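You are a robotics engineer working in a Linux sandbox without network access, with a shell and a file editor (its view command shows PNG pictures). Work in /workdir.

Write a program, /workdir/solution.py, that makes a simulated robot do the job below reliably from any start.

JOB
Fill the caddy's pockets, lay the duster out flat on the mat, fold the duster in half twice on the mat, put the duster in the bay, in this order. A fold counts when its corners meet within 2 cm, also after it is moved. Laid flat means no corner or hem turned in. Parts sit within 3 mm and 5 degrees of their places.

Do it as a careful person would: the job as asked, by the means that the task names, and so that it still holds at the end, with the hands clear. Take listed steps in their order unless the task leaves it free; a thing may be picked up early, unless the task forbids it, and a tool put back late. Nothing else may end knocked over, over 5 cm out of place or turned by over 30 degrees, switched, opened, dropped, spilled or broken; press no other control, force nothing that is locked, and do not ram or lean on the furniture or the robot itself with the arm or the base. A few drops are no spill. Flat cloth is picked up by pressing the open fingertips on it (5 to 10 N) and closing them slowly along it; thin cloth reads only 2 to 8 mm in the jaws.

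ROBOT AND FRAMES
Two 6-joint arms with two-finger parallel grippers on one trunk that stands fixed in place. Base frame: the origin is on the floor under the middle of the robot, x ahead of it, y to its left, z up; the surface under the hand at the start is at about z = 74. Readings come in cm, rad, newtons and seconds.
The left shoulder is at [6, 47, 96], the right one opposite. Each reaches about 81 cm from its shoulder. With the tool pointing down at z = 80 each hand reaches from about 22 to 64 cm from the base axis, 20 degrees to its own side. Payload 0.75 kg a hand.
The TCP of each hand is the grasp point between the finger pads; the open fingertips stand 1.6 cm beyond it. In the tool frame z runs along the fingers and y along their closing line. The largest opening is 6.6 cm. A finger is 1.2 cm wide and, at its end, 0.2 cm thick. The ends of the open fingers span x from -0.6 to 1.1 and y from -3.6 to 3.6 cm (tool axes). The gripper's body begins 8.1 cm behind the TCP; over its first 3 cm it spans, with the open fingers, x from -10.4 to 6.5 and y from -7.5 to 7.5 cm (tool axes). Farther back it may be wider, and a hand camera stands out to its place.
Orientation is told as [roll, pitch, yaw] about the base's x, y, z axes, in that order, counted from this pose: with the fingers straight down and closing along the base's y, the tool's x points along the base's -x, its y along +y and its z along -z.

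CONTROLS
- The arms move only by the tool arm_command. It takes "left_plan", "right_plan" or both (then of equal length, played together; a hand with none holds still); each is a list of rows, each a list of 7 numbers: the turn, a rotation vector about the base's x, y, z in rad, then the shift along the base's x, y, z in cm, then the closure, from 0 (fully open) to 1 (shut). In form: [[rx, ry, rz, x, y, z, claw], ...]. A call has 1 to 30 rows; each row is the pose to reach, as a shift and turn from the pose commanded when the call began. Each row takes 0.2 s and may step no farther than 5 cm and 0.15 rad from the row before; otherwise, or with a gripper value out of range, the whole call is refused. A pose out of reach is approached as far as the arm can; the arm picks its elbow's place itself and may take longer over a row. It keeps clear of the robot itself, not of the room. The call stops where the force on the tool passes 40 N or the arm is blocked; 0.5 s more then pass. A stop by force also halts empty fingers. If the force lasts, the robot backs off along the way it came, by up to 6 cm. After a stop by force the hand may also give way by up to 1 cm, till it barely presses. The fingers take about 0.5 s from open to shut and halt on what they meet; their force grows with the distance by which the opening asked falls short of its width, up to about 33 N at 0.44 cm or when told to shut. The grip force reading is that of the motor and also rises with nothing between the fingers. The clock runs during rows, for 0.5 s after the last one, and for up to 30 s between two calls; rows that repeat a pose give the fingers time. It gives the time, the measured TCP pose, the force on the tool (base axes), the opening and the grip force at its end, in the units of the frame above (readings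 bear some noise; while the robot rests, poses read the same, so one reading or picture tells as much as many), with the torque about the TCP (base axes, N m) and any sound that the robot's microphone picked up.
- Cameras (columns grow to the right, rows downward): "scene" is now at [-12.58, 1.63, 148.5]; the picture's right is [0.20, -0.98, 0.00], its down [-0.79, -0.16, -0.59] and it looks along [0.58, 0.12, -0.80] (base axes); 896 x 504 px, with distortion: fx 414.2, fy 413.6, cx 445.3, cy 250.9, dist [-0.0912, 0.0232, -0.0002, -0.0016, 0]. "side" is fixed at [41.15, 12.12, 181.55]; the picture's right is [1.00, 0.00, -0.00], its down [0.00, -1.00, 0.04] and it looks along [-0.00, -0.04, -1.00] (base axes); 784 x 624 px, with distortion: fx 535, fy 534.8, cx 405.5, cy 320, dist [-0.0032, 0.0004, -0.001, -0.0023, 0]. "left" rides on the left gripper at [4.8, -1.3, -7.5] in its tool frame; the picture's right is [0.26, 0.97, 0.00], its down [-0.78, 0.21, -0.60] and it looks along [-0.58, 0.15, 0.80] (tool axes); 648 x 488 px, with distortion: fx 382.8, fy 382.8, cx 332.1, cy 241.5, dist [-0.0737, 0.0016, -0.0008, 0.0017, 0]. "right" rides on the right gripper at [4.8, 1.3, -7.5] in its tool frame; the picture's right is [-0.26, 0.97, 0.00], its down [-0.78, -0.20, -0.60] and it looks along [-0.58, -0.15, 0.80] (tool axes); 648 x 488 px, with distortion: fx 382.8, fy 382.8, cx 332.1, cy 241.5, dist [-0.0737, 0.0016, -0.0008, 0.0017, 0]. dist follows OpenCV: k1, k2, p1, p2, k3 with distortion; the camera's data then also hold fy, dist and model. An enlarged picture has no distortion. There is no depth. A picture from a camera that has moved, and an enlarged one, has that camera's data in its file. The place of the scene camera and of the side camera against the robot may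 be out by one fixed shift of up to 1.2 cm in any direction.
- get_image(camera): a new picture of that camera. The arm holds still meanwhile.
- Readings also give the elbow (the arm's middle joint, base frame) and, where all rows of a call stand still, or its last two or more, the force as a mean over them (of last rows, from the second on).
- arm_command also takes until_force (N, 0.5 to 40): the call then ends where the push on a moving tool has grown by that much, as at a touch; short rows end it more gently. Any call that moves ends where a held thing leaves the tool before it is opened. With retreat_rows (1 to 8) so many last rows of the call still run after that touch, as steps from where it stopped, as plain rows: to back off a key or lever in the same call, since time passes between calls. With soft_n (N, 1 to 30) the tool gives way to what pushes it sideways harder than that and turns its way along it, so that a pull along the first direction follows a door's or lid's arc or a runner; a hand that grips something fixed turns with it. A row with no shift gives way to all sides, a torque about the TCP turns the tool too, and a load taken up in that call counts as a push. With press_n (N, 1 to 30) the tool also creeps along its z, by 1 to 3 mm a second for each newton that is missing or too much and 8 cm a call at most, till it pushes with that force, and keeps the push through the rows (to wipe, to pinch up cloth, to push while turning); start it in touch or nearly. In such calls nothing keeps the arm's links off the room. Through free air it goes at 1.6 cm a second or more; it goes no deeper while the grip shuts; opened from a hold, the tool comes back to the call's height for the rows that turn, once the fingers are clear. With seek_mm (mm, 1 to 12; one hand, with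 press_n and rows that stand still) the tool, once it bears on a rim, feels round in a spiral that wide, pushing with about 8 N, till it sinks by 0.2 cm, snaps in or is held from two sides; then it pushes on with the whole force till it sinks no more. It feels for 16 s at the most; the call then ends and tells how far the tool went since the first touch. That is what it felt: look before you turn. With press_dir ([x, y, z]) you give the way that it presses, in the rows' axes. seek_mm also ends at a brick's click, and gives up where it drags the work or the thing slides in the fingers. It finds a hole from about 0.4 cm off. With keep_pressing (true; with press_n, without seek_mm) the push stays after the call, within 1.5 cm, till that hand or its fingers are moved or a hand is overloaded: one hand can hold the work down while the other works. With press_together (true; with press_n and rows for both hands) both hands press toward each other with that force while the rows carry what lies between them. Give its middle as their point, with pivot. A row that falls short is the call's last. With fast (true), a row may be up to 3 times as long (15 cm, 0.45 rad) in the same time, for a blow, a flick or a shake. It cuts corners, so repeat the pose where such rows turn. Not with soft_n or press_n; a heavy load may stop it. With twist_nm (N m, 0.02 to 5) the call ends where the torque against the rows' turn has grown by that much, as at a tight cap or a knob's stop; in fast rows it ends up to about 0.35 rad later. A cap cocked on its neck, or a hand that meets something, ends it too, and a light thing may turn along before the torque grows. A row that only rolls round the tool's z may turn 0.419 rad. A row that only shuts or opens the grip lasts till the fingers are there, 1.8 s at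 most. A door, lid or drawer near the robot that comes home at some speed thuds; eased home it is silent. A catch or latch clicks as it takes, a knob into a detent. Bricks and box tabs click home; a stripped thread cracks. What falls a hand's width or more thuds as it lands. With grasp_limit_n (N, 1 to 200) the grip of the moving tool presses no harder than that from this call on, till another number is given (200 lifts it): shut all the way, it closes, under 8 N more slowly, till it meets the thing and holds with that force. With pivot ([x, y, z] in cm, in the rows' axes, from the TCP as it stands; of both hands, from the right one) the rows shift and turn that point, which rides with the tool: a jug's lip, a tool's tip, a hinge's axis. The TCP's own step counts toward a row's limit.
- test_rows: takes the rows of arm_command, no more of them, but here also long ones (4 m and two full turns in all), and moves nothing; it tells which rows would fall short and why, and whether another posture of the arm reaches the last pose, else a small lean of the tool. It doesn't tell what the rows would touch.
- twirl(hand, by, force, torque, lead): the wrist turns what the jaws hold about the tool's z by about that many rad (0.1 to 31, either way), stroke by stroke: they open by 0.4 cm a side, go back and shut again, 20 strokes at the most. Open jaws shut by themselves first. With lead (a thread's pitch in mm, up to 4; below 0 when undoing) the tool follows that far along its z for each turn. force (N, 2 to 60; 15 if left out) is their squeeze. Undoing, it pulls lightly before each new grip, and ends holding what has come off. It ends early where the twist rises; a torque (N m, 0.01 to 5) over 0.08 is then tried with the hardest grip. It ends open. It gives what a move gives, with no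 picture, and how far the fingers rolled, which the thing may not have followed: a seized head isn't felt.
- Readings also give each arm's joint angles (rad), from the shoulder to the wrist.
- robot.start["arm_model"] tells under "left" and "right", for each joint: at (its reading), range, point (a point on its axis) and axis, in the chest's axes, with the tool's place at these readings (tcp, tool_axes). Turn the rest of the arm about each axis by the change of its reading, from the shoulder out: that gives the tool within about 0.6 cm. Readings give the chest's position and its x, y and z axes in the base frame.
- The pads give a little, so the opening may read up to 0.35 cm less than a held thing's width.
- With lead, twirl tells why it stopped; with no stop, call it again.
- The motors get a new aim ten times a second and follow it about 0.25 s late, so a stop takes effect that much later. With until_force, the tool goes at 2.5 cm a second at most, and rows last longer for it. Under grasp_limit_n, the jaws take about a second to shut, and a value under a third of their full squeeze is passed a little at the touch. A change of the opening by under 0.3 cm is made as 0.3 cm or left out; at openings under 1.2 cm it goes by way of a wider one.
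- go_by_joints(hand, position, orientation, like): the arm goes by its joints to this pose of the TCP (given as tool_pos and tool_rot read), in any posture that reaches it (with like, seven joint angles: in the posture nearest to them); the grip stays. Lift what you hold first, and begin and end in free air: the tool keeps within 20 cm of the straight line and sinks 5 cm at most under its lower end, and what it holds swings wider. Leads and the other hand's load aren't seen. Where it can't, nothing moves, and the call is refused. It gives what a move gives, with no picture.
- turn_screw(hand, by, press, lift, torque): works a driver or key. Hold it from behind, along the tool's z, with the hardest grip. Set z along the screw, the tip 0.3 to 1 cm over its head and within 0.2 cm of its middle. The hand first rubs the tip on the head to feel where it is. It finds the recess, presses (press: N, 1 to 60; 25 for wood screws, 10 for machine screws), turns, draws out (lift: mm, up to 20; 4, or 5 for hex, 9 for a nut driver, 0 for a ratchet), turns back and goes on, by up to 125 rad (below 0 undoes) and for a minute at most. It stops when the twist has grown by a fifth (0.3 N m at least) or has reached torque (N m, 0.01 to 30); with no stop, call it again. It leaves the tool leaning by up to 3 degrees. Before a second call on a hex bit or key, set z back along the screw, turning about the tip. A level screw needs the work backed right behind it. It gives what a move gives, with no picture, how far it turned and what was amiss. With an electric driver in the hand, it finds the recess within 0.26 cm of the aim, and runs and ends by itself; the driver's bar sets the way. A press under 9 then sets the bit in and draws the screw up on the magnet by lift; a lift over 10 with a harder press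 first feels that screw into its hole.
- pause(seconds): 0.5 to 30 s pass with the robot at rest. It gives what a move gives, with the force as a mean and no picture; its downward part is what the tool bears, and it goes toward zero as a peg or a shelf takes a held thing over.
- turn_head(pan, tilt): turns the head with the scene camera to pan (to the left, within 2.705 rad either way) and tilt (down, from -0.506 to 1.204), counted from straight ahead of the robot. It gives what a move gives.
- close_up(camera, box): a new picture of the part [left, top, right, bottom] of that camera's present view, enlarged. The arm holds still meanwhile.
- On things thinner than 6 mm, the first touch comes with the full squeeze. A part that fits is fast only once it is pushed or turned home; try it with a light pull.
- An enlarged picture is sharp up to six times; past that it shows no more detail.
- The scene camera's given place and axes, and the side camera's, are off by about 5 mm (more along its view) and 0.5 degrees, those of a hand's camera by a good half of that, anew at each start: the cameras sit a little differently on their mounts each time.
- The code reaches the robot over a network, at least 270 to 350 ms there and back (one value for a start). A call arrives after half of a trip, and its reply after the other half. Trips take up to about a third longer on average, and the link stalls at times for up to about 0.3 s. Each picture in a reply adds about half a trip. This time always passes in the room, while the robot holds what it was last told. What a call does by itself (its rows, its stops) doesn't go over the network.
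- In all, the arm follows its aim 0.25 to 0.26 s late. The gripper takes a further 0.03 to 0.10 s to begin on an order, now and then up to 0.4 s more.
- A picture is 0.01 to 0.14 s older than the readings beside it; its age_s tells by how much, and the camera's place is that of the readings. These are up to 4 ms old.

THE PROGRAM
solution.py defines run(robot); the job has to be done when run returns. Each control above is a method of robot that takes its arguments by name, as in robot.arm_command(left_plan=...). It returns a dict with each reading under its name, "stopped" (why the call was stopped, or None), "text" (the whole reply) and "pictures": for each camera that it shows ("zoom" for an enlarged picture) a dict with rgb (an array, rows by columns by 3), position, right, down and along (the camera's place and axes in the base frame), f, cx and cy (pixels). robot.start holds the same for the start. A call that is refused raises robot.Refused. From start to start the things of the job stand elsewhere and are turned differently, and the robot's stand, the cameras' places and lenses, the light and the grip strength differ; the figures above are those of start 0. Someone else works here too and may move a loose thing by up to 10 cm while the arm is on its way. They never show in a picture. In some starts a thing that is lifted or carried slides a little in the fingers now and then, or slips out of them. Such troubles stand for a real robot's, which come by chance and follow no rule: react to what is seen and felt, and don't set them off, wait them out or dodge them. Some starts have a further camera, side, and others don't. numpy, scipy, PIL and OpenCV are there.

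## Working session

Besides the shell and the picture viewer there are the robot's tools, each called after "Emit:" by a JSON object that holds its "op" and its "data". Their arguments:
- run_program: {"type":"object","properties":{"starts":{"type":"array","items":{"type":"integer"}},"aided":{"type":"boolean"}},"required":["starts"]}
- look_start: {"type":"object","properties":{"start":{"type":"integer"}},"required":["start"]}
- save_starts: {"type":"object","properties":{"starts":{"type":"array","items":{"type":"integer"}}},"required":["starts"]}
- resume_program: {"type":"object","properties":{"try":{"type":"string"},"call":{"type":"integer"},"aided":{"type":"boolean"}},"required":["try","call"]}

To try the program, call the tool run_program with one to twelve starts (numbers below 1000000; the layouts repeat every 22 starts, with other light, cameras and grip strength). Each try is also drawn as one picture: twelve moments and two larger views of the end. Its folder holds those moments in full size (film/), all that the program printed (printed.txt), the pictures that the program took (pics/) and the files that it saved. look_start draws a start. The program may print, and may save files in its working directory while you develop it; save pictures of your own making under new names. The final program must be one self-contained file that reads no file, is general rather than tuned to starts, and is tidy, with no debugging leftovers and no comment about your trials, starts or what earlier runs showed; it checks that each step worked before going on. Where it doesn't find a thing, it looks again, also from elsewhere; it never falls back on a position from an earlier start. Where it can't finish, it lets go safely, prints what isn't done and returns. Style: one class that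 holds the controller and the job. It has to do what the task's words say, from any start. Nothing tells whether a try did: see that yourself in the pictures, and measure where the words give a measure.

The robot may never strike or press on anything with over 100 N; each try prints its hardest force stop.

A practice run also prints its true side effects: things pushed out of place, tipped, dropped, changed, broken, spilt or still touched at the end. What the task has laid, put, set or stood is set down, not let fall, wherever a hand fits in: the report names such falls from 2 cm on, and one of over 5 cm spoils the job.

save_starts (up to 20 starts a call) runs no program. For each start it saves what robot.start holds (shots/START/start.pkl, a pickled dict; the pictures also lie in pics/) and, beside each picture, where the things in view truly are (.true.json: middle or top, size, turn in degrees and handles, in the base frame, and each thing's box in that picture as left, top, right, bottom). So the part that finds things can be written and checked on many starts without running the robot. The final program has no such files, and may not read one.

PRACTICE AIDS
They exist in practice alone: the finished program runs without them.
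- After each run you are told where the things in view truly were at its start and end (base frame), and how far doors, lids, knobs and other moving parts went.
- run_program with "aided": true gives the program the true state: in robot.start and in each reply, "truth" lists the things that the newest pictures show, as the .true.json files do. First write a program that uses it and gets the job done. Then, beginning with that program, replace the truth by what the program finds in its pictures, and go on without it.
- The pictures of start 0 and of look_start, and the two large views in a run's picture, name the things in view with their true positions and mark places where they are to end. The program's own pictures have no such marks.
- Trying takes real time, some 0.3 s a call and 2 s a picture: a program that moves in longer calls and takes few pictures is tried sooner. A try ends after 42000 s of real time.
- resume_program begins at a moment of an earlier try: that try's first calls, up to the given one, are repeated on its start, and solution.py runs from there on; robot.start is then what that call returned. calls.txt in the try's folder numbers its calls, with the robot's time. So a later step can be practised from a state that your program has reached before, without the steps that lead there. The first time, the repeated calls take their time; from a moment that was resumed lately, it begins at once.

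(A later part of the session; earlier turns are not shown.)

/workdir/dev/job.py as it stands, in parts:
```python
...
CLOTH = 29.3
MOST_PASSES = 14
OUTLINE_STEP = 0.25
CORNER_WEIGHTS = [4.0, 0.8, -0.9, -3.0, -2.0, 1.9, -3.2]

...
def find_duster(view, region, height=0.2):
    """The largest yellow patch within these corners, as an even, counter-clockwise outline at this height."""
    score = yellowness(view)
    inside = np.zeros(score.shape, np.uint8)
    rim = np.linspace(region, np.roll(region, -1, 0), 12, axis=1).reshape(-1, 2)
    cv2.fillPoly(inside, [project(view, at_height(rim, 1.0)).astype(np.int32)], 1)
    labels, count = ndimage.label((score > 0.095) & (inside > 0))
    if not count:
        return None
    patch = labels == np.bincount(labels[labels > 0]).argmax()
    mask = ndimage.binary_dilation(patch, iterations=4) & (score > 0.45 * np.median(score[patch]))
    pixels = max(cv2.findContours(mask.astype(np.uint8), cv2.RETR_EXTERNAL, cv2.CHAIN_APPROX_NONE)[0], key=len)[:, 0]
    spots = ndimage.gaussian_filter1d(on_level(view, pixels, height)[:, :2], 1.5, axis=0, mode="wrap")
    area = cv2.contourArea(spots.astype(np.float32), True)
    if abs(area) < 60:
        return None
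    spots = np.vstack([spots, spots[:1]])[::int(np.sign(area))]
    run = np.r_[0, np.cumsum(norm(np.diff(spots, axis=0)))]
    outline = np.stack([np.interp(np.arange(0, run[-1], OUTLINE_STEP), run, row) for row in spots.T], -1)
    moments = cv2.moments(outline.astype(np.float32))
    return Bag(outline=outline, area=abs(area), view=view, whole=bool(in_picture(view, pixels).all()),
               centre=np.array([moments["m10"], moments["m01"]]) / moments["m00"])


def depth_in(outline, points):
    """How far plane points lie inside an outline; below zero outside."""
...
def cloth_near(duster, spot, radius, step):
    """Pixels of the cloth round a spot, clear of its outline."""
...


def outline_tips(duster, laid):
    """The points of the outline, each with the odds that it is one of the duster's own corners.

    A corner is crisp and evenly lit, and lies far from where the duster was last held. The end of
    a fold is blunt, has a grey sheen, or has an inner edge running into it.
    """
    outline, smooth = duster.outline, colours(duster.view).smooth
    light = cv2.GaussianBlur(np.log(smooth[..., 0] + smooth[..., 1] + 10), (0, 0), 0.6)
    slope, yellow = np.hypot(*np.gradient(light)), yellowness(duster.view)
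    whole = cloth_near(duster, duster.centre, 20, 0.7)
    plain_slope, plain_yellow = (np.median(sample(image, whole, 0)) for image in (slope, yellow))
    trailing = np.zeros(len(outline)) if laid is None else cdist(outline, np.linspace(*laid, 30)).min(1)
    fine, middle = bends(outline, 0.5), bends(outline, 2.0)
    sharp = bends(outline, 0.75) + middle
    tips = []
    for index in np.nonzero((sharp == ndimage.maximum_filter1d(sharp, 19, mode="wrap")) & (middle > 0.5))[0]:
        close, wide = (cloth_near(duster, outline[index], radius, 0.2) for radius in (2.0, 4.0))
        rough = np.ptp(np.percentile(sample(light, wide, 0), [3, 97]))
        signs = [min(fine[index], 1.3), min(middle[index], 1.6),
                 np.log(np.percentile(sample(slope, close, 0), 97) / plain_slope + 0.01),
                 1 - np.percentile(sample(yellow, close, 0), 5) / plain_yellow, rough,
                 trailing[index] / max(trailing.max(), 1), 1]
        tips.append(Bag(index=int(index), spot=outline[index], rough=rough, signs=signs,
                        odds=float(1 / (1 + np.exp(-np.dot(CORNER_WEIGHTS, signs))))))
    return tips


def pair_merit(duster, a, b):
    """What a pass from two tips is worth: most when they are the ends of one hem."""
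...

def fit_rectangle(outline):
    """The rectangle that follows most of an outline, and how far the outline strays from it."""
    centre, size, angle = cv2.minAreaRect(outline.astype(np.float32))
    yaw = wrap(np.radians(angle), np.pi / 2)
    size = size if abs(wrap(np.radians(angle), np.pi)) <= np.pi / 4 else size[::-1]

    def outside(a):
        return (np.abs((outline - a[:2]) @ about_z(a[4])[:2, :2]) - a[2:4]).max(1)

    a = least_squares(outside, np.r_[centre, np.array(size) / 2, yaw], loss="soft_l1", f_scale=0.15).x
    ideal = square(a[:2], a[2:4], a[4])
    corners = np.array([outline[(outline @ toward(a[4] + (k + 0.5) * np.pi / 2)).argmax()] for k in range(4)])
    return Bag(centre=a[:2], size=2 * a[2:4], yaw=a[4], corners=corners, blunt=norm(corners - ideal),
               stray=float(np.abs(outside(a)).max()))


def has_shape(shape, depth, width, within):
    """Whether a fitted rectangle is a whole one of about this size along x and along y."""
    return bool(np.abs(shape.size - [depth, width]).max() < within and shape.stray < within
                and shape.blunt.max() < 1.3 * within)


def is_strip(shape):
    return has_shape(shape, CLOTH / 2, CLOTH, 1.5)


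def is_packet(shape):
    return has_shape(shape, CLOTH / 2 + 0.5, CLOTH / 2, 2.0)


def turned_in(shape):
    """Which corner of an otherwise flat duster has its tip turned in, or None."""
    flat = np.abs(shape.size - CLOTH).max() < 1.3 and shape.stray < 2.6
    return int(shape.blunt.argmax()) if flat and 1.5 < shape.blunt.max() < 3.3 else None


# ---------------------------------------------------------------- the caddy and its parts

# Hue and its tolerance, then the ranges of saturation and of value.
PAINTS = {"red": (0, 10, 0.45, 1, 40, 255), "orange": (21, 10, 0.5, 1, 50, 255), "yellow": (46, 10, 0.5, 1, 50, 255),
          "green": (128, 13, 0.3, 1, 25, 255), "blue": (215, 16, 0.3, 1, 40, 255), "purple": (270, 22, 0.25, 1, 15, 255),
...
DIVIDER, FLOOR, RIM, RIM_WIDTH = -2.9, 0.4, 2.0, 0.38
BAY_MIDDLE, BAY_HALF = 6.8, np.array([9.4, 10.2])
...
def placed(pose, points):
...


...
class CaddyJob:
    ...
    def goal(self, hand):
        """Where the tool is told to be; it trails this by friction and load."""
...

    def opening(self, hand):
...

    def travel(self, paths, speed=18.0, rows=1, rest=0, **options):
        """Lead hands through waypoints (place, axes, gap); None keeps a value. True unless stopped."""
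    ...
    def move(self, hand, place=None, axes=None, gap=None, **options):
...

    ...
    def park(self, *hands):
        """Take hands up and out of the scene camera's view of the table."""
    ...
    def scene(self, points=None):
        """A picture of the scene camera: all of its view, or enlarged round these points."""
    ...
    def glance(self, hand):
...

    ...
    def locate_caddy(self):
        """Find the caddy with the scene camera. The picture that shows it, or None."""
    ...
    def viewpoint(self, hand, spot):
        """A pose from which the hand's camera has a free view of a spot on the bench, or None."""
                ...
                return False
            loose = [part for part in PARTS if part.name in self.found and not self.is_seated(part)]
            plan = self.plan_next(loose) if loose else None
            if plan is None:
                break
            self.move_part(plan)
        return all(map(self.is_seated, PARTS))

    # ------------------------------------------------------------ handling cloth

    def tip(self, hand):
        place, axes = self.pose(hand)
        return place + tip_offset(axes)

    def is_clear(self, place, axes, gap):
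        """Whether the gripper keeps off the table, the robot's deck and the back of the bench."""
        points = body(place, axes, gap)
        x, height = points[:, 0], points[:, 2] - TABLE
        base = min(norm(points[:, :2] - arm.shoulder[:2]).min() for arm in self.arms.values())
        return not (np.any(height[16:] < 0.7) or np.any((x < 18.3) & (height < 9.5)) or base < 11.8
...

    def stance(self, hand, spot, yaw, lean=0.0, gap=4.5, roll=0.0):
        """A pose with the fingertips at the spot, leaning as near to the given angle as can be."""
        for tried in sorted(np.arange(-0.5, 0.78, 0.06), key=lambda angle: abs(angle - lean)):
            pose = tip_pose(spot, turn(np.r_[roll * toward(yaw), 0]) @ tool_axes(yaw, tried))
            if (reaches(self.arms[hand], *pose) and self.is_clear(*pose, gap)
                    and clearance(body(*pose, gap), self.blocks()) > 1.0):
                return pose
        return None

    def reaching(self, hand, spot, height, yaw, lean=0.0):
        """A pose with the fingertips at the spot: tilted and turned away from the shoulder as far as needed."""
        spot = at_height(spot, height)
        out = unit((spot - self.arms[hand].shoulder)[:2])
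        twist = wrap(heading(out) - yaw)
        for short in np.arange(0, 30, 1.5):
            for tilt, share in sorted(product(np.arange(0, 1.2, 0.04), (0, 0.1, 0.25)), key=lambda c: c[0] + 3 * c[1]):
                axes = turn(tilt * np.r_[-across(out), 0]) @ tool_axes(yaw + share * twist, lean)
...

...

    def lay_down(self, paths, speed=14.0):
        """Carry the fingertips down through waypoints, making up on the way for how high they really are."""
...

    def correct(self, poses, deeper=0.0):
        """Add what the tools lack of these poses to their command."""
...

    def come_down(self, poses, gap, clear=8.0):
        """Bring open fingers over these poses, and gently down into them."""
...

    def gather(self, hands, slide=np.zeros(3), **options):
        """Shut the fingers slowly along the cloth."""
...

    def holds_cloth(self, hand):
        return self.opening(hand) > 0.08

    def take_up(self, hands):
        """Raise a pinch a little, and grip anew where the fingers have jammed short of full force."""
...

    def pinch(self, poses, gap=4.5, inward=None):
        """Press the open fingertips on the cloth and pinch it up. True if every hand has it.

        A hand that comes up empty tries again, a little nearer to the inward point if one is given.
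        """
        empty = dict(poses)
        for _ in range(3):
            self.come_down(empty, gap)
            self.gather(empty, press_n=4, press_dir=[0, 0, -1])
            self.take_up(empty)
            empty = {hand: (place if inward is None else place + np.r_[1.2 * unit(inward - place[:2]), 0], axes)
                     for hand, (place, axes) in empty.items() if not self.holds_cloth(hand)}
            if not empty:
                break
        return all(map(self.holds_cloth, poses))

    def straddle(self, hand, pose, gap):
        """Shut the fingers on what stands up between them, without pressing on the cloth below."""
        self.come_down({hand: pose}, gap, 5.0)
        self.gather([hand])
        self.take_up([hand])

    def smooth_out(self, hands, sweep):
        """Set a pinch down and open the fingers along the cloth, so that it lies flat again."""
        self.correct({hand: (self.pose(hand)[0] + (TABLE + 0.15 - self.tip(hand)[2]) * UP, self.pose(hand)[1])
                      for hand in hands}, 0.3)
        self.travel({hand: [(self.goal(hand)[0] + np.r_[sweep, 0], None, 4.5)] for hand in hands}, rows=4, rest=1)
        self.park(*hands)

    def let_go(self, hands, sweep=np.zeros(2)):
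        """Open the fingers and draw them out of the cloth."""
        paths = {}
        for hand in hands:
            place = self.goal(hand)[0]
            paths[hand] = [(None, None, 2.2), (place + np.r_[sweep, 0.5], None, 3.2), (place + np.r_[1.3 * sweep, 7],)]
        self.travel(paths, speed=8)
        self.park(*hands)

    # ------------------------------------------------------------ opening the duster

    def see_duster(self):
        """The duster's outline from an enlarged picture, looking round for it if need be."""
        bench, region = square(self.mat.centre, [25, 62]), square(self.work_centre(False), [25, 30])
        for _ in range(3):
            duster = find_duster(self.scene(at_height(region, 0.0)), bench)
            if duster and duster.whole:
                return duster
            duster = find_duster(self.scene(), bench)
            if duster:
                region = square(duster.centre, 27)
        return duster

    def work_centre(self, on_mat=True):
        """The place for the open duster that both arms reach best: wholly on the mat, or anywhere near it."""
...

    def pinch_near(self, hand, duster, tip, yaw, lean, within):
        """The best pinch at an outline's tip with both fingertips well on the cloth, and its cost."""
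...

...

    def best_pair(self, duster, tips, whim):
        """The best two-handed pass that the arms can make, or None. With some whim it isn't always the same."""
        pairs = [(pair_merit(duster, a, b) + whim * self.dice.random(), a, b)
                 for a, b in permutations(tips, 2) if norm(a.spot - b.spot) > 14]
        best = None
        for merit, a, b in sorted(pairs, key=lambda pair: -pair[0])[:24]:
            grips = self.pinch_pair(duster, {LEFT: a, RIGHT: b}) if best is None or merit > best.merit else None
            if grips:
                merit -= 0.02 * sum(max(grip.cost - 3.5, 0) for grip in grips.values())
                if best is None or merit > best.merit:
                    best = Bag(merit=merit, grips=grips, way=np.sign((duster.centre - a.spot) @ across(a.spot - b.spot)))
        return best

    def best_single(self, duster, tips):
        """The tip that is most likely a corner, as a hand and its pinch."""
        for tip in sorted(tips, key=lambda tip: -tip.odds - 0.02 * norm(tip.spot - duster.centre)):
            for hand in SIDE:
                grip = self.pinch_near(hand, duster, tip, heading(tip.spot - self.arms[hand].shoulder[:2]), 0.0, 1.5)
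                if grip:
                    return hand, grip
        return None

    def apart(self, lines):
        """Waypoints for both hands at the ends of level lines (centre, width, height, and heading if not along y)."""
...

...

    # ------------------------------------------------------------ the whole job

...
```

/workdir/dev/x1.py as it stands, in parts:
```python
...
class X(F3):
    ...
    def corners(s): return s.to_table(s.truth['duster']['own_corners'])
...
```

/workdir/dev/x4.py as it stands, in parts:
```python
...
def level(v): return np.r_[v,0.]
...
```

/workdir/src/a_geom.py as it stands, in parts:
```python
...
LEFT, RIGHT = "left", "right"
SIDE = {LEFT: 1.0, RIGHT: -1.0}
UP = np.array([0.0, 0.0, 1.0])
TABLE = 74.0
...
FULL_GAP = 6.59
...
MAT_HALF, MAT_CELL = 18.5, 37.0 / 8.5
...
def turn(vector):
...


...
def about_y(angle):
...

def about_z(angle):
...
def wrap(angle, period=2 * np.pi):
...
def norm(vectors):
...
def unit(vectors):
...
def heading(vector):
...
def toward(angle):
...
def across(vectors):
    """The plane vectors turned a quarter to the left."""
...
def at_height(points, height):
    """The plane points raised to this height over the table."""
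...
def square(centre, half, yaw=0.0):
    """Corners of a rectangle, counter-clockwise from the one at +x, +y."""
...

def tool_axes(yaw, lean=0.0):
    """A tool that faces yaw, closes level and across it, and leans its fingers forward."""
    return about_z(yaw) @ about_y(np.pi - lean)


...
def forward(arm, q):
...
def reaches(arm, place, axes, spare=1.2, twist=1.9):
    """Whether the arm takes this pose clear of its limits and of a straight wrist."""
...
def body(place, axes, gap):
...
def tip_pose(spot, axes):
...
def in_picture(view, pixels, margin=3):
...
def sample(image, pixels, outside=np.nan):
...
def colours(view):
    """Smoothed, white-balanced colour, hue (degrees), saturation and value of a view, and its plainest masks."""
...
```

View /workdir/v/s.png

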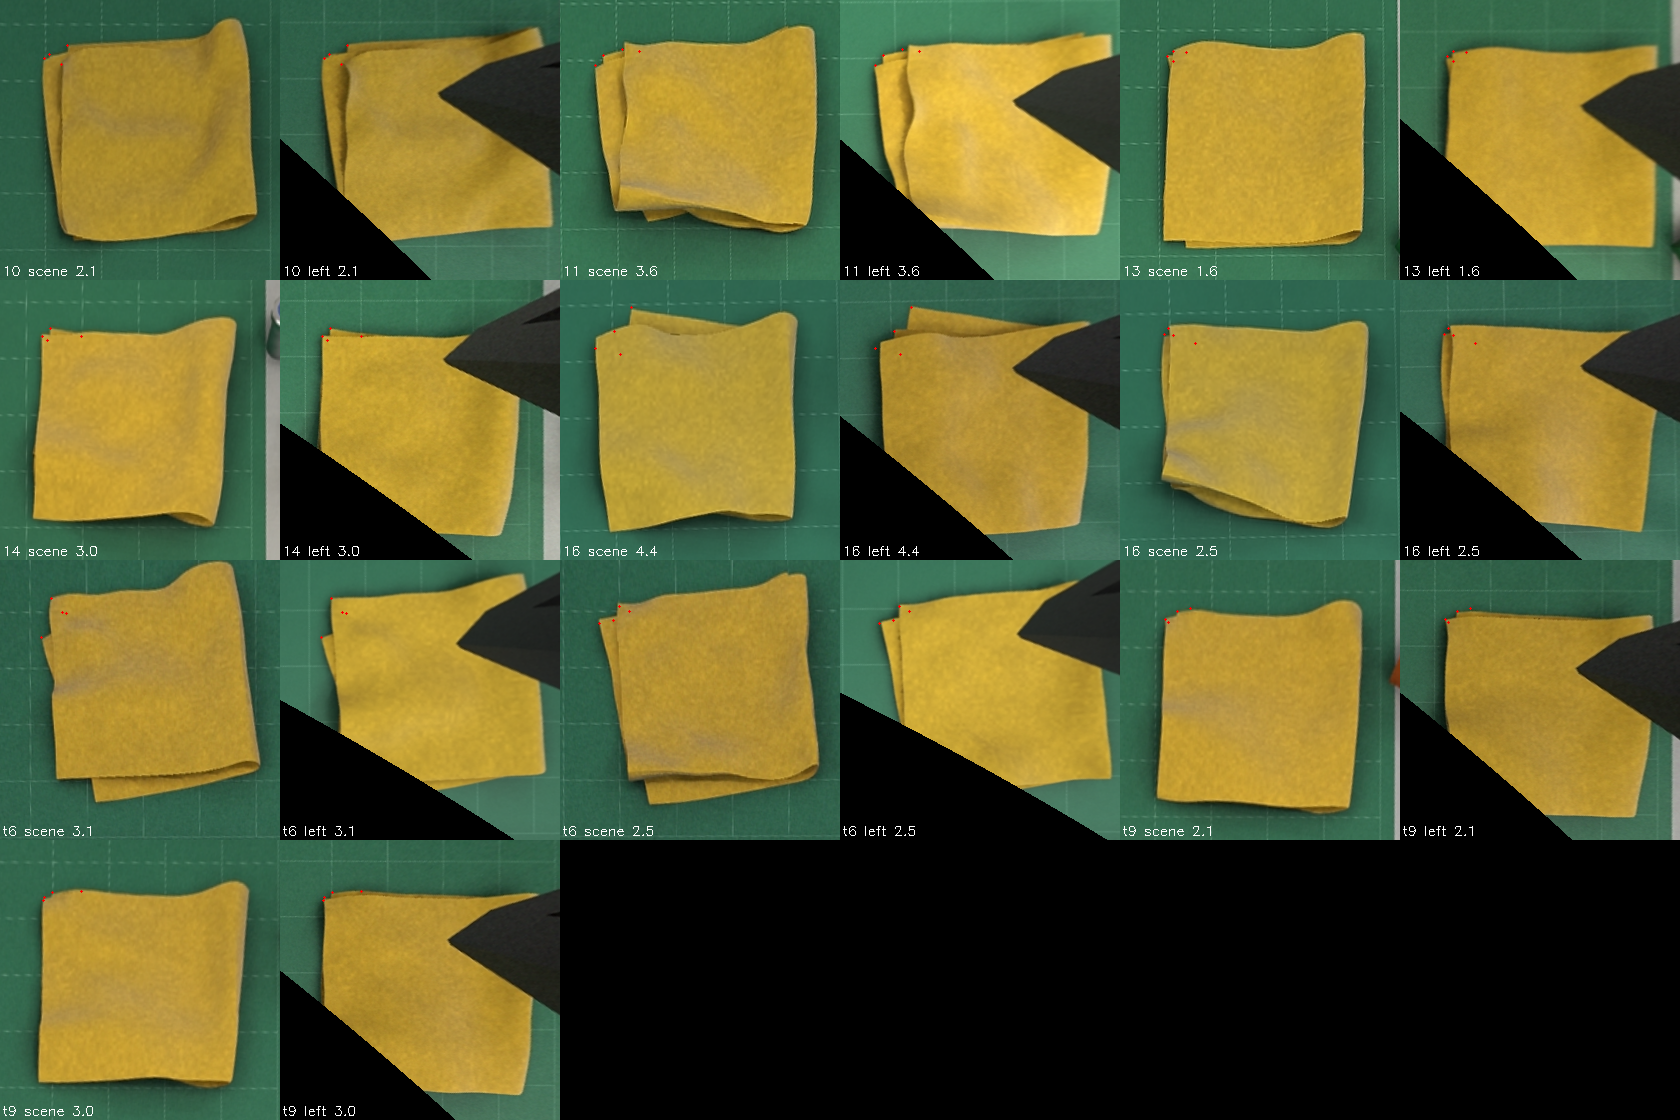

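```bash
cd /workdir; cp src/f_duster.py dev/f_044.py; cp src/b_cloth.py dev/b_044.py; cp dev/job.py dev/job_050.py
python3 - <<'E'
import re
s=open('src/a_geom.py').read()
s=s.replace('''def tool_axes(yaw, lean=0.0):
    """A tool that faces yaw, closes level and across it, and leans its fingers forward."""
    return about_z(yaw) @ about_y(np.pi - lean)
''','''def level(vector):
    return np.r_[vector[:2], 0.0]


def tool_axes(yaw, lean=0.0, roll=0.0):
    """A tool that faces yaw and closes across it, with its fingers leaning forward and rolled to the left."""
    return about_z(yaw) @ turn([roll, 0, 0]) @ about_y(np.pi - lean)
''')
open('src/a_geom.py','w').write(s)
s=open('src/b_cloth.py').read()
s=s.replace("MOST_PASSES = 14\n","TIME_LIMIT = 3000.0\n")
s=s.replace('''def outline_tips(duster, laid):''','''def lightness(view):
    smooth = colours(view).smooth
    return cv2.GaussianBlur(np.log(smooth[..., 0] + smooth[..., 1] + 10), (0, 0), 0.6)


def outline_tips(duster, laid):''')
s=s.replace('''    outline, smooth = duster.outline, colours(duster.view).smooth
    light = cv2.GaussianBlur(np.log(smooth[..., 0] + smooth[..., 1] + 10), (0, 0), 0.6)
''','''    outline, light = duster.outline, lightness(duster.view)
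''')
s=s[:s.index('def fit_rectangle')]+'''def fit_rectangle(outline):
    """The rectangle that follows most of an outline."""
    centre, size, angle = cv2.minAreaRect(outline.astype(np.float32))
    yaw = wrap(np.radians(angle), np.pi / 2)
    size = size if abs(wrap(np.radians(angle), np.pi)) <= np.pi / 4 else size[::-1]
    a = least_squares(lambda a: (np.abs((outline - a[:2]) @ about_z(a[4])[:2, :2]) - a[2:4]).max(1),
                      np.r_[centre, np.array(size) / 2, yaw], loss="soft_l1", f_scale=0.15).x
    return Bag(centre=a[:2], size=2 * a[2:4], yaw=a[4])


def fit_side(outline, start, end):
    """The line, as a point and a direction, that the outline follows midway between these two points."""
    along = (outline - start) @ unit(end - start) / norm(end - start)
    aside = (outline - start) @ across(unit(end - start))
    near = (np.abs(along - 0.5) < 0.34) & (np.abs(aside) < 4)
    if near.sum() >= 8:
        line = least_squares(lambda a: a[0] + a[1] * along[near] - aside[near], [0, 0], loss="soft_l1", f_scale=0.15).x
        start, end = np.array([start, end]) + np.cumsum(line)[:, None] * across(unit(end - start))
    return start, unit(end - start)


def fit_shape(outline):
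    """The four straight sides of an outline. Corners run far left, near left, near right, far right."""
    shape = fit_rectangle(outline)
    box = square(shape.centre, shape.size / 2, shape.yaw)
    lines = [fit_side(outline, *ends) for ends in zip(box, np.roll(box, -1, 0))]
    shape.corners = np.array([a + u * np.linalg.lstsq(np.stack([u, -v], 1), b - a, rcond=None)[0][0]
                              for (a, u), (b, v) in zip(lines[-1:] + lines[:-1], lines)])
    sides = np.roll(shape.corners, -1, 0) - shape.corners
    shape.sides, shape.blunt = norm(sides), cdist(shape.corners, outline).min(1)
    shape.skew = float(np.abs(np.sum(unit(sides) * unit(np.roll(sides, 1, 0)), 1)).max())
    shape.stray = float(np.abs(np.min([(outline - a) @ across(u) for a, u in lines], 0)).max())
    return shape


def has_shape(shape, depth, width, within):
    """Whether a shape is a whole rectangle of about this size along x and along y."""
    errors = np.r_[shape.sides - [depth, width, depth, width], shape.blunt, shape.stray, 7 * shape.skew]
    return bool(np.abs(errors).max() < within)


def is_strip(shape):
    return has_shape(shape, CLOTH / 2, CLOTH, 1.8)


def is_packet(shape):
    return has_shape(shape, CLOTH / 2 + 0.5, CLOTH / 2, 2.6)


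def bisector(shape, corner):
    """The way from a corner into the shape."""
    return unit(unit(np.roll(shape.corners, -corner, 0)[[1, -1]] - shape.corners[corner]).sum(0))


def standing_corner(duster, shape):
    """Which corner of an otherwise open duster stands up, as its shaded face shows, or None."""
    if np.abs(shape.sides - CLOTH).max() > 1.6 or np.sort(shape.blunt)[1] > 1.15:
        return None
    light = lightness(duster.view)
    plain = np.median(sample(light, cloth_near(duster, duster.centre, 20, 0.7), 0))
    for corner in np.argsort(-shape.blunt):
        near = cloth_near(duster, shape.corners[corner] + (shape.blunt[corner] + 0.8) * bisector(shape, corner), 2.6, 0.15)
        if 1.15 <= shape.blunt[corner] < 3.2 and np.percentile(sample(light, near, 0), 2) < plain - 0.08:
            return int(corner)
    return None
'''
open('src/b_cloth.py','w').write(s)

s=open('src/f_duster.py').read()
def cut(a,b,new):
    global s
    i=s.index(a); k=s.index(b,i); s=s[:i]+new+s[k:]
s=s.replace("turn(np.r_[roll * toward(yaw), 0]) @ tool_axes(yaw, tried)","tool_axes(yaw, tried, roll)")
cut('    def reaching(','    def lay_down(','''    def reaching(self, hand, spot, height, axes, ahead=(1.0, 0.0)):
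        """A pose with the fingertips at the spot. As far as need be, they tip ahead or away from the shoulder."""
        spot = at_height(spot, height)
        out = unit((spot - self.arms[hand].shoulder)[:2])
        twist = wrap(heading(out) - heading(-across(axes[:2, 1])))
        for short, (tip, tilt, share) in product(np.arange(0, 30, 1.5), WAYS_TO_REACH):
            tipped = turn(level(-tilt * across(out))) @ turn(level(-tip * across(ahead))) @ about_z(share * twist) @ axes
            pose = tip_pose(spot - level(short * out), tipped)
            if reaches(self.arms[hand], *pose) and self.is_clear(*pose, 0.0):
                return pose
        return self.goal(hand)

    def carry(self, paths, speed=14.0, **options):
        """Lead the fingertips through waypoints (spot, height, axes)."""
        return self.travel({hand: [self.reaching(hand, *point) for point in path] for hand, path in paths.items()},
                           speed=speed, **options)

''')
cut('    def gather(','    def holds_cloth(','''    def gather(self, slides, **options):
        """Shut the fingers slowly along the cloth, while each hand slides as given."""
        paths = {}
        for hand, slide in slides.items():
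            place, gap = self.goal(hand)[0], self.gap[hand]
            steps = [gap] * (4 if options else 1) + list(np.arange(gap - 0.65, 1.6, -0.65)) + [1.3, 0.55, 0.0]
            paths[hand] = [(place + slide * (1 - step / gap), None, step) for step in steps]
        self.travel(paths, **options)

''')
cut('    def pinch(','    # ------------------------------------------------------------ opening','''    def pinch(self, poses, gap=4.5, inward=None):
        """Press the open fingertips on the cloth and pinch it up. True if every hand has it.

        Of two hands, each keeps its inner finger still, so that they don't pull against one another.
        A hand that comes up empty tries again, harder, and a little nearer to the inward point.
        """
        middle, empty = np.mean([place for place, _ in poses.values()], 0), dict(poses)
        for force in (self.first_force, 7, 9):
            self.come_down(empty, gap)
            self.gather({hand: level(axes[:, 1]) * (axes[:, 1] @ unit(level(middle - place))) * (gap / 2 - 0.1)
                         for hand, (place, axes) in empty.items()}, press_n=force, press_dir=[0, 0, -1])
            self.take_up(empty)
            empty = {hand: (place if inward is None else place + level(unit(inward - place[:2])), axes)
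                     for hand, (place, axes) in empty.items() if not self.holds_cloth(hand)}
            if not empty:
                break
        return all(map(self.holds_cloth, poses))

    def straddle(self, hand, pose, gap):
        """Shut the fingers on what stands up between them, without pressing on the cloth below."""
        self.come_down({hand: pose}, gap, 5.0)
        self.gather({hand: 0.0})
        self.take_up([hand])

    def smooth_out(self, sweeps, further=0.0):
        """Set pinches down and open the fingers along the cloth, so that it lies flat again."""
        self.correct({hand: (self.pose(hand)[0] + (TABLE + 0.15 - self.tip(hand)[2]) * UP, self.pose(hand)[1])
                      for hand in sweeps}, 0.3)
        self.travel({hand: [(self.goal(hand)[0] + level(sweep), None, 4.5)] for hand, sweep in sweeps.items()}, rows=4, rest=1)
        if further:
            self.travel({hand: [(self.goal(hand)[0] + [0, further * SIDE[hand], 0],)] for hand in sweeps}, speed=6, rest=1)
        self.park(*sweeps)

    def put_back(self, *hands):
        self.smooth_out({hand: np.zeros(2) for hand in hands})

    def let_go(self, hands, sweep):
        """Open the fingers and draw them out of a crease, tipping it over."""
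        paths = {}
        for hand in hands:
            place = self.goal(hand)[0]
            paths[hand] = [(None, None, 2.0), (place + 1.3 * UP,), (place + np.r_[sweep, 1.8], None, 3.0),
                           (place + np.r_[1.2 * sweep, 7],)]
        self.travel(paths, speed=8)
        self.park(*hands)

''')
cut('    def see_duster(','    def work_centre(','''    def see_duster(self):
        """The duster's outline and shape from an enlarged picture, looking round for it if need be."""
        bench, region = square(self.mat.centre, [25, 62]), square(self.work_centre(False), [25, 30])
        for _ in range(3):
            duster = find_duster(self.scene(at_height(region, 0.0)), bench)
            if duster and duster.whole:
                break
            duster = find_duster(self.scene(), bench)
            if duster:
                region = square(duster.centre, 27)
        return duster

''')
cut('    def pinch_near(','    def best_pair(','''    def pinch_near(self, hand, duster, tip, yaw, lean=0.0, within=1.5, room=0.95):
        """The best pinch at a tip of the outline, with both fingertips this far on the cloth, and its cost."""
        offsets = np.mgrid[-7:7.1:0.35, -7:7.1:0.35].reshape(2, -1).T
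        middles = tip.spot + offsets[depth_in(duster.outline, tip.spot + offsets) > room + 0.3]
        parallax = np.clip(4 * tip.rough - 0.6, 0, 1.5) * unit(tip.spot - duster.view.place[:2])
        options = []
        for change in np.linspace(-within, within, 13):
            ends = square([0, 0], [0.6, 2.1], yaw + change)
            depth = depth_in(duster.outline, middles + np.vstack([ends, ends + parallax])[:, None]).min(0)
            costs = norm(middles - tip.spot) + 6 * np.maximum(room - depth, 0)
            if len(costs):
                options.append((costs.min() + 3 * abs(change) / (1 + within), middles[costs.argmin()], yaw + change))
        for cost, middle, facing in sorted(options, key=lambda option: option[0]):
            pose = self.stance(hand, at_height(middle, 0.3), facing, lean)
            if pose:
                return Bag(pose=pose, cost=cost)
        return None

    def pinch_pair(self, duster, tips, **options):
        """Pinches for both hands at two tips, or None. They close along their line if there is room for it."""
        line = np.pi / 2 + wrap(heading(tips[LEFT].spot - tips[RIGHT].spot) - np.pi / 2)
        if abs(line - np.pi / 2) > 1.9:
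            return None
        for facing, lean in ((False, 0.0), (True, 0.3), (True, 0.7)):
            grips = {hand: self.pinch_near(hand, duster, tips[hand], line - np.pi * ((hand == LEFT) if facing else 0.5),
                                           lean, **options) for hand in SIDE}
            if all(grips.values()):
                left, right = (grip.pose for grip in grips.values())
                if cdist(body(*left, 4.5), body(*right, 4.5)).min() > 3 and (facing or norm(left[0] - right[0]) > 21):
                    return Bag(poses={LEFT: left, RIGHT: right}, facing=facing, costs=[grip.cost for grip in grips.values()])
        return None

    def hem_pinches(self, duster, shape):
        """Pinches on the near hem of a duster that is mostly open, just in from its corners, or None."""
        if duster.area < 0.76 * CLOTH ** 2 or shape.skew > 0.35 or shape.sides[1] < CLOTH - 3:
            return None
        tips = {}
        for hand, corner in ((LEFT, 1), (RIGHT, 2)):
            along = unit(shape.corners[3 - corner] - shape.corners[corner])
            axes = np.array([along, SIDE[hand] * across(along)])
            near = duster.outline[norm(duster.outline - shape.corners[corner]) < shape.blunt[corner] + 3]
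            tips[hand] = Bag(spot=((near @ axes.T).min(0) + [self.hem_along, 1.1]) @ axes, rough=0.0)
        return self.pinch_pair(duster, tips, within=0.4, room=0.3)

''')
cut('    def best_pair(','    def best_single(','''    def best_pair(self, duster, tips, whim):
        """The best two-handed pass that the arms can make, or None. With some whim it isn't always the same."""
        pairs = [(pair_merit(duster, a, b) + whim * self.dice.random(), a, b)
                 for a, b in permutations(tips, 2) if norm(a.spot - b.spot) > 14]
        best = None
        for merit, a, b in sorted(pairs, key=lambda pair: -pair[0])[:24]:
            hold = self.pinch_pair(duster, {LEFT: a, RIGHT: b}) if best is None or merit > best.merit else None
            if hold:
                hold.merit = merit - 0.02 * sum(max(cost - 3.5, 0) for cost in hold.costs)
                hold.way = np.sign((duster.centre - a.spot) @ across(a.spot - b.spot)) * -1
                if best is None or hold.merit > best.merit:
                    best = hold
        return best

'''.replace(" * -1",""))
s=s.replace("heading(tip.spot - self.arms[hand].shoulder[:2]), 0.0, 1.5)","heading(tip.spot - self.arms[hand].shoulder[:2]))").replace("return hand, grip\n","return hand, grip.pose\n")
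cut('    def apart(','    # ------------------------------------------------------------ the whole job','''    def apart(self, hold, lines):
        """Waypoints for both hands at the ends of level lines (centre, height, and heading if not along y)."""
        paths, lean = {hand: [] for hand in SIDE}, float(np.interp(hold.width, [12, 22], [0.75, 0.3]))
        for (centre, height, *line), hand in product(lines, SIDE):
            line = line[0] if line else np.pi / 2
            axes = tool_axes(line - np.pi * (hand == LEFT), lean) if hold.facing else tool_axes(line - np.pi / 2)
            paths[hand].append((centre + SIDE[hand] * hold.width / 2 * toward(line), height, axes))
        return paths

    def hand_span(self):
        return float(norm(self.tip(LEFT) - self.tip(RIGHT)))

    def hang_between(self, hold, centre, height, **options):
        """Lift what both hands hold, and swing it square to the robot."""
        left, right = self.tip(LEFT)[:2], self.tip(RIGHT)[:2]
        start, twist = (left + right) / 2, wrap(heading(left - right) - np.pi / 2)
        hold.width = self.hand_span() + 0.8
        self.carry(self.apart(hold, [(start + part ** 2 * (centre - start), part * height, np.pi / 2 + twist * (1 - part ** 2))
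                                     for part in np.linspace(0.25, 1, 4)]), **options)

    def pull_taut(self, hold, centre, height):
        """Draw the hands apart till the cloth holds them back."""
        while hold.width < 42 and hold.width - self.hand_span() < 1.7 and all(map(self.holds_cloth, SIDE)):
            hold.width += 2.0
            self.carry(self.apart(hold, [(centre, height)]), rest=1)
        hold.width = self.hand_span() + 0.8

    def spread(self, duster, hold, way, on_mat):
        """Hang the duster between both hands and lay it down, moving this way along x."""
        if not self.pinch(hold.poses, 4.5 if hold.facing else 4.3, duster.centre):
            self.put_back(*SIDE)
            return
        way = np.array([way, 0])
        self.hang_between(hold, self.work_centre(False) - 8 * way, 30.0)
        self.pull_taut(hold, self.work_centre(False) - 8 * way, 30.0)
        end = self.work_centre(on_mat) + (CLOTH / 2 - (4.8 if hold.facing else 1.2)) * way
        end[1] = max(end[1], self.mat.centre[1] - 25 + hold.width / 2)
        self.laid = [end + [0, side * hold.width / 2] for side in (1, -1)]
        self.carry(self.apart(hold, [(end - 31 * way, 28.0)]), rest=3)
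        self.lay_down(self.apart(hold, [(end - 17 * way, 15.0), (end - 4.5 * way, 4.2)]))
        hold.width -= 0.0 if hold.facing else min(2.4, hold.width - 17.5)
        self.lay_down(self.apart(hold, [(end, 1.0)]))
        if hold.facing:
            self.smooth_out({hand: 2.6 * way for hand in SIDE})
        else:
            self.smooth_out({hand: 0.8 * way + [0, 2 * SIDE[hand]] for hand in SIDE}, 1.5)

    def trail(self, duster, hand, pose):
        """Hang the duster from one pinch, so that it untwists, and trail it across the bench."""
        if not self.pinch({hand: pose}, inward=duster.centre):
            self.park(hand)
            return
        start, end = self.work_centre(False) + {LEFT: [[1, -16], [-6, 22]], RIGHT: [[11, 14], [-10, -12]]}[hand]
        axes = tool_axes(heading(start - self.arms[hand].shoulder[:2]))
        self.carry({hand: [(self.tip(hand), 15.0, pose[1]), ((self.tip(hand)[:2] + start) / 2, 36.0, axes),
                           (start, 36.0, axes)]}, speed=16)
        self.lay_down({hand: [(start + part * (end - start), height, axes)
                              for part, height in ((0.5, 19.0), (0.9, 4.5), (1.0, 1.5))]})
        self.smooth_out({hand: 1.5 * unit(end - start)})
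        self.laid = [end, end]

    def bend_back(self, shape, corner):
        """Grip a corner that stands up by its faces and bend it the other way, so that it stays flat."""
        inward, options = bisector(shape, corner), []
        spot = shape.corners[corner] + 1.9 * inward
        for hand, side in product(SIDE, (1, -1)):
            yaw, shoulder = heading(side * across(inward)), self.arms[hand].shoulder[:2]
            pose, twist = self.stance(hand, at_height(spot, 0.45), yaw, gap=5.0), abs(wrap(yaw - heading(spot - shoulder)))
            if pose and twist < 2.2:
                options.append((twist + 3 * abs(pose[1][2, 0]) + 0.05 * norm(spot + 12 * inward - shoulder), hand, pose))
        if not options:
            return False
        _, hand, pose = min(options, key=itemgetter(0))
        self.straddle(hand, pose, 5.0)
        if not self.holds_cloth(hand):
            self.park(hand)
            return True
        for stroke in (((2, 6), (8, 6), (12, 2), (13, 0.7)), ((9, 5), (3, 4.5), (-0.5, 2), (-0.5, 0.8))):
            points = [(spot + reach * inward, height, pose[1]) for reach, height in stroke]
            self.carry({hand: points[:-1]}, speed=12)
            self.lay_down({hand: points[-1:]}, 6)
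        self.let_go([hand], -1.5 * inward)
        return True

    def open_further(self, duster, passes):
        """One pass toward a flat duster, chosen by how it lies and by the passes before it. Its kind.

        A corner or hem that is tucked under stays so until the duster has been turned over.
        """
        shape, kinds = duster.shape, [kind for kind, _ in passes]
        corner = standing_corner(duster, shape)
        if corner is not None and "bend" not in kinds[-1:] and self.bend_back(shape, corner):
            return "bend"
        hold = self.hem_pinches(duster, shape) if self.laid and "rough" in kinds[-9:] + ["rough"] * (len(kinds) < 9) else None
        if hold:
            trailing = cdist(shape.corners, np.linspace(*self.laid, 20)).min(1) > 15
            tucked = np.any(shape.blunt[trailing] > 1.15) and kinds[-1:] != ["turn"]
            turning = tucked or [kind for kind in kinds if kind != "bend"][-2:] == ["hem", "hem"]
            self.spread(duster, hold, 1 if turning else -1, not turning)
            return "turn" if turning else "hem"
        areas = [area for _, area in passes[-3:]]
        stuck = len(areas) == 3 and duster.area < min(areas[0] + 20, 0.7 * CLOTH ** 2) and "trail" not in kinds[-3:]
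        tips = outline_tips(duster, self.laid)
        hold = None if stuck or self.laid is None else self.best_pair(duster, tips, 0.1 * min(kinds[-3:].count("rough"), 2))
        if hold:
            self.spread(duster, hold, hold.way, False)
            return "rough"
        single = self.best_single(duster, tips)
        if single:
            self.trail(duster, *single)
        return "trail"

    def lay_flat(self):
        """Open the duster pass by pass till it lies flat on the mat. The pinches for its first fold, or None."""
        passes = []
        while self.has_time():
            duster = self.see_duster()
            if duster is None:
                return None
            poses = self.first_fold_pinches(duster.shape)
            if poses:
                return poses
            passes.append((self.open_further(duster, passes), duster.area))
        return None

    def has_time(self):
        return self.state["t"] < TIME_LIMIT

    # ------------------------------------------------------------ folding

    def is_on_mat(self, shape):
        return bool(np.abs((shape.corners - self.mat.centre) @ about_z(self.mat.yaw)[:2, :2]).max() < MAT_HALF + 0.5)

    def first_fold_pinches(self, shape):
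        """Pinches at both ends of the flat duster's middle line, or None if it doesn't lie right."""
        if not (has_shape(shape, CLOTH, CLOTH, 1.15) and self.is_on_mat(shape) and abs(shape.yaw) < 0.35):
            return None
        ends = {LEFT: shape.corners[:2].mean(0), RIGHT: shape.corners[2:].mean(0)}
        line = heading(ends[LEFT] - ends[RIGHT])
        poses = {hand: self.stance(hand, at_height(ends[hand] - 2.2 * SIDE[hand] * toward(line), 0.3),
                                   line - np.pi * (hand == LEFT), 0.3) for hand in SIDE}
        return poses if all(poses.values()) else None

    def fold_lengthwise(self, poses):
        """Hang the duster from its middle line and lay it down with the crease toward the robot."""
        if not self.pinch(poses):
            self.put_back(*SIDE)
            return
        hold, end = Bag(facing=True), np.array([max(self.mat.centre[0] - 14, 34.0), self.work_centre()[1]])
        self.hang_between(hold, end + [19, 0], 15.5, speed=10, rest=3)
        self.lay_down(self.apart(hold, [(end + [back, 0], height)
                                        for back, height in ((14, 11.5), (8, 9.5), (1.5, 4.5), (0, 3.2), (0, 1.0))]), 10)
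        self.let_go(SIDE, np.array([-3.5, 0]))
        self.laid = [end + [0, side * hold.width / 2] for side in (1, -1)]

    def lead_packet(self, hand, end, yaw, points, speed=10):
        """Lead the packet by its crease toward an end, through points (distance before it, height, roll)."""
        left = across(toward(yaw))
        self.lay_down({hand: [(end + back * left, height, tool_axes(yaw, 0.0, roll), -SIDE[hand] * left)
                              for back, height, roll in points]}, speed)

    def fold_across(self, strip, roll=0.6):
        """Fold the strip in half toward the caddy.

        A pinch takes only the upper layer, except at the crease. So a ridge is raised there first;
        it runs across both layers, and the fingers then close on it at the strip's middle.
        """
        hand, middle = LEFT if strip.centre[1] > 3 else RIGHT, strip.corners.mean(0)
        crease = strip.corners[1:3].mean(0) + 1.2 * toward(strip.yaw)
        crease = self.stance(hand, at_height(crease, 0.3), strip.yaw, gap=6.5)
        ridge = self.stance(hand, at_height(middle, 0.45), strip.yaw)
        if not (crease and ridge and self.pinch({hand: crease}, 6.5, middle)):
            self.park(hand)
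            return
        self.travel({hand: [(crease[0] + 4 * UP,), (crease[0] + 0.5 * UP,), (None, None, 2.0), (crease[0] + 6 * UP,)]}, speed=7)
        self.straddle(hand, ridge, 4.5)
        if self.opening(hand) < 0.32:
            self.put_back(hand)
            return
        end = np.maximum(self.mat.centre - [9.5, 14 if hand == LEFT else 11], [37, 0 if hand == LEFT else -30])
        roll *= hand == RIGHT
        self.carry({hand: [(middle, 11.0, ridge[1]), (end + [0, 22], 16.0, tool_axes(0.0), (0, -SIDE[hand]))]}, speed=10, rest=3)
        self.lead_packet(hand, end, 0.0, ((19, 12.5, 0.3 * roll), (7, 8.5, 0.7 * roll), (1.5, 3.4, roll), (0, 1.2, roll)))
        self.let_go([hand], np.array([0, -3.5]))
        self.laid = [end + [side * CLOTH / 4, 0] for side in (1, -1)]

    def see_shape(self):
        duster = self.see_duster()
        return duster and duster.shape

    def fold_twice(self):
        """Lay the duster flat and fold it, beginning anew where a fold goes wrong. The packet's shape, or None."""
        for poses in iter(self.lay_flat, None):
            self.fold_lengthwise(poses)
            shape = self.see_shape()
            for _ in range(3):
                if not (shape and is_strip(shape) and self.is_on_mat(shape)):
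                    break
                self.fold_across(shape)
                shape = self.see_shape()
                if shape and is_packet(shape) and self.is_on_mat(shape):
                    return shape
        return None

    # ------------------------------------------------------------ stowing

    def bay_centre(self):
        return placed(self.caddy, [BAY_MIDDLE, 0, 0])[:2]

    def scoop(self, packet, floor=0.0, along=0.0):
        """Grip all layers of the packet at its last crease: one finger slides under it as the two close."""
        inward = across(toward(packet.yaw))
        spot = packet.corners[2:].mean(0) + 1.45 * inward + (along - 0.4) * toward(packet.yaw)
        pose = self.stance(RIGHT, at_height(spot, floor + 0.25), packet.yaw, roll=0.11)
        if pose is None:
            return False
        self.come_down({RIGHT: pose}, 4.5)
        self.correct({RIGHT: pose}, 0.5)
        self.gather({RIGHT: level(2.25 * inward)})
        self.take_up([RIGHT])
        if self.opening(RIGHT) < 0.32:
            self.put_back(RIGHT)
            return False
        return True

    def lay_in_bay(self, packet, height=7.0, roll=0.6, along=0.0):
        """Lead the packet low over the bench, so that its layers keep together, and into the bay."""
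        yaw, start = heading(self.caddy[1][:, 0]), self.tip(RIGHT)[:2]
        end = self.bay_centre() - 4.3 * across(toward(yaw)) + (along - 0.4) * toward(yaw)
        self.carry({RIGHT: [(start + [0.2 * (end[0] - start[0]), -3], 4.0, tool_axes(packet.yaw, 0.0, roll / 2), (0, 1)),
                            ([end[0], max(start[1] - 14, end[1] + 25)], height - 1, tool_axes(yaw, 0.0, roll), (0, 1))]}, speed=10)
        self.lead_packet(RIGHT, end, yaw, ((20, height, roll), (height + 1, height, roll), (2.5, 4.6, roll), (0, 1.7, roll)), 9)
        self.let_go([RIGHT], -2.0 * across(toward(yaw)))

    def see_in_bay(self):
        """The duster in the bay as the hand's camera shows it, or None."""
        bay, yaw = self.bay_centre(), heading(self.caddy[1][:, 0])
        self.move(RIGHT, *self.viewpoint(RIGHT, bay), FULL_GAP, speed=22, rest=3)
        duster = find_duster(self.glance(RIGHT), square(bay + toward(yaw), BAY_HALF + 2, yaw), FLOOR + 0.4)
        self.park(RIGHT)
        return duster

    def is_stowed(self):
        """Whether the folded duster lies within the bay."""
        duster = self.see_in_bay()
        if duster is None:
            return False
        over = np.abs((duster.outline - self.bay_centre()) @ self.caddy[1][:2, :2]) - BAY_HALF
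        return over.max() < 0.5 and is_packet(duster.shape)

    def stow(self, shape):
        """Put the packet in the bay, taking it up again while it stays folded. True once it lies there."""
        for _ in range(4):
            if self.locate_caddy() and self.scoop(shape):
                self.lay_in_bay(shape)
                if self.is_stowed():
                    return True
            shape = self.see_shape()
            if not (shape and is_packet(shape)):
                break
        return False

''')
s=s.replace("    # ------------------------------------------------------------ handling cloth\n","    # ------------------------------------------------------------ handling cloth\n\n    first_force, hem_along = 4, 3.3\n")
open('src/f_duster.py','w').write(s)
s=open('src/b_cloth.py').read()
s=s.replace('''CORNER_WEIGHTS =''','''WAYS_TO_REACH = sorted(product(np.arange(0, 0.8, 0.075), np.arange(0, 1.1, 0.06), (0, 0.1, 0.25)),
                       key=lambda way: np.dot(way, [0.45, 1, 3]))
CORNER_WEIGHTS =''')
s=s.replace('''whole=bool(in_picture(view, pixels).all()),
               centre=''','''whole=bool(in_picture(view, pixels).all()),
               shape=fit_shape(outline), centre=''')
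open('src/b_cloth.py','w').write(s)
E
grep -n "level\b\|level(" src/a_geom.py src/c_parts.py src/d_ctrl.py src/e_caddy.py | grep -v "on_level\|\"\"\"" | head; grep -n "way=np.sign" dev/f_044.py; grep -n "hold.way" src/f_duster.py
```

```text
src/a_geom.py:90:def level(vector):
src/e_caddy.py:154:        for level in np.arange(max(start[0][2], path[0][0][2]), TABLE + 60, 1.0):
src/e_caddy.py:155:            ends = [(np.r_[place[:2], level], axes, gap) for place, axes in (start, path[0])]
src/e_caddy.py:157:            if level > TABLE + 22 or all(self.is_clear(*row) and placed(row, points)[:, 2].min() > TABLE + 2.5
193:                    best = Bag(merit=merit, grips=grips, way=np.sign((duster.centre - a.spot) @ across(a.spot - b.spot)))
213:                hold.way = np.sign((duster.centre - a.spot) @ across(a.spot - b.spot))
332:            self.spread(duster, hold, hold.way, False)
```

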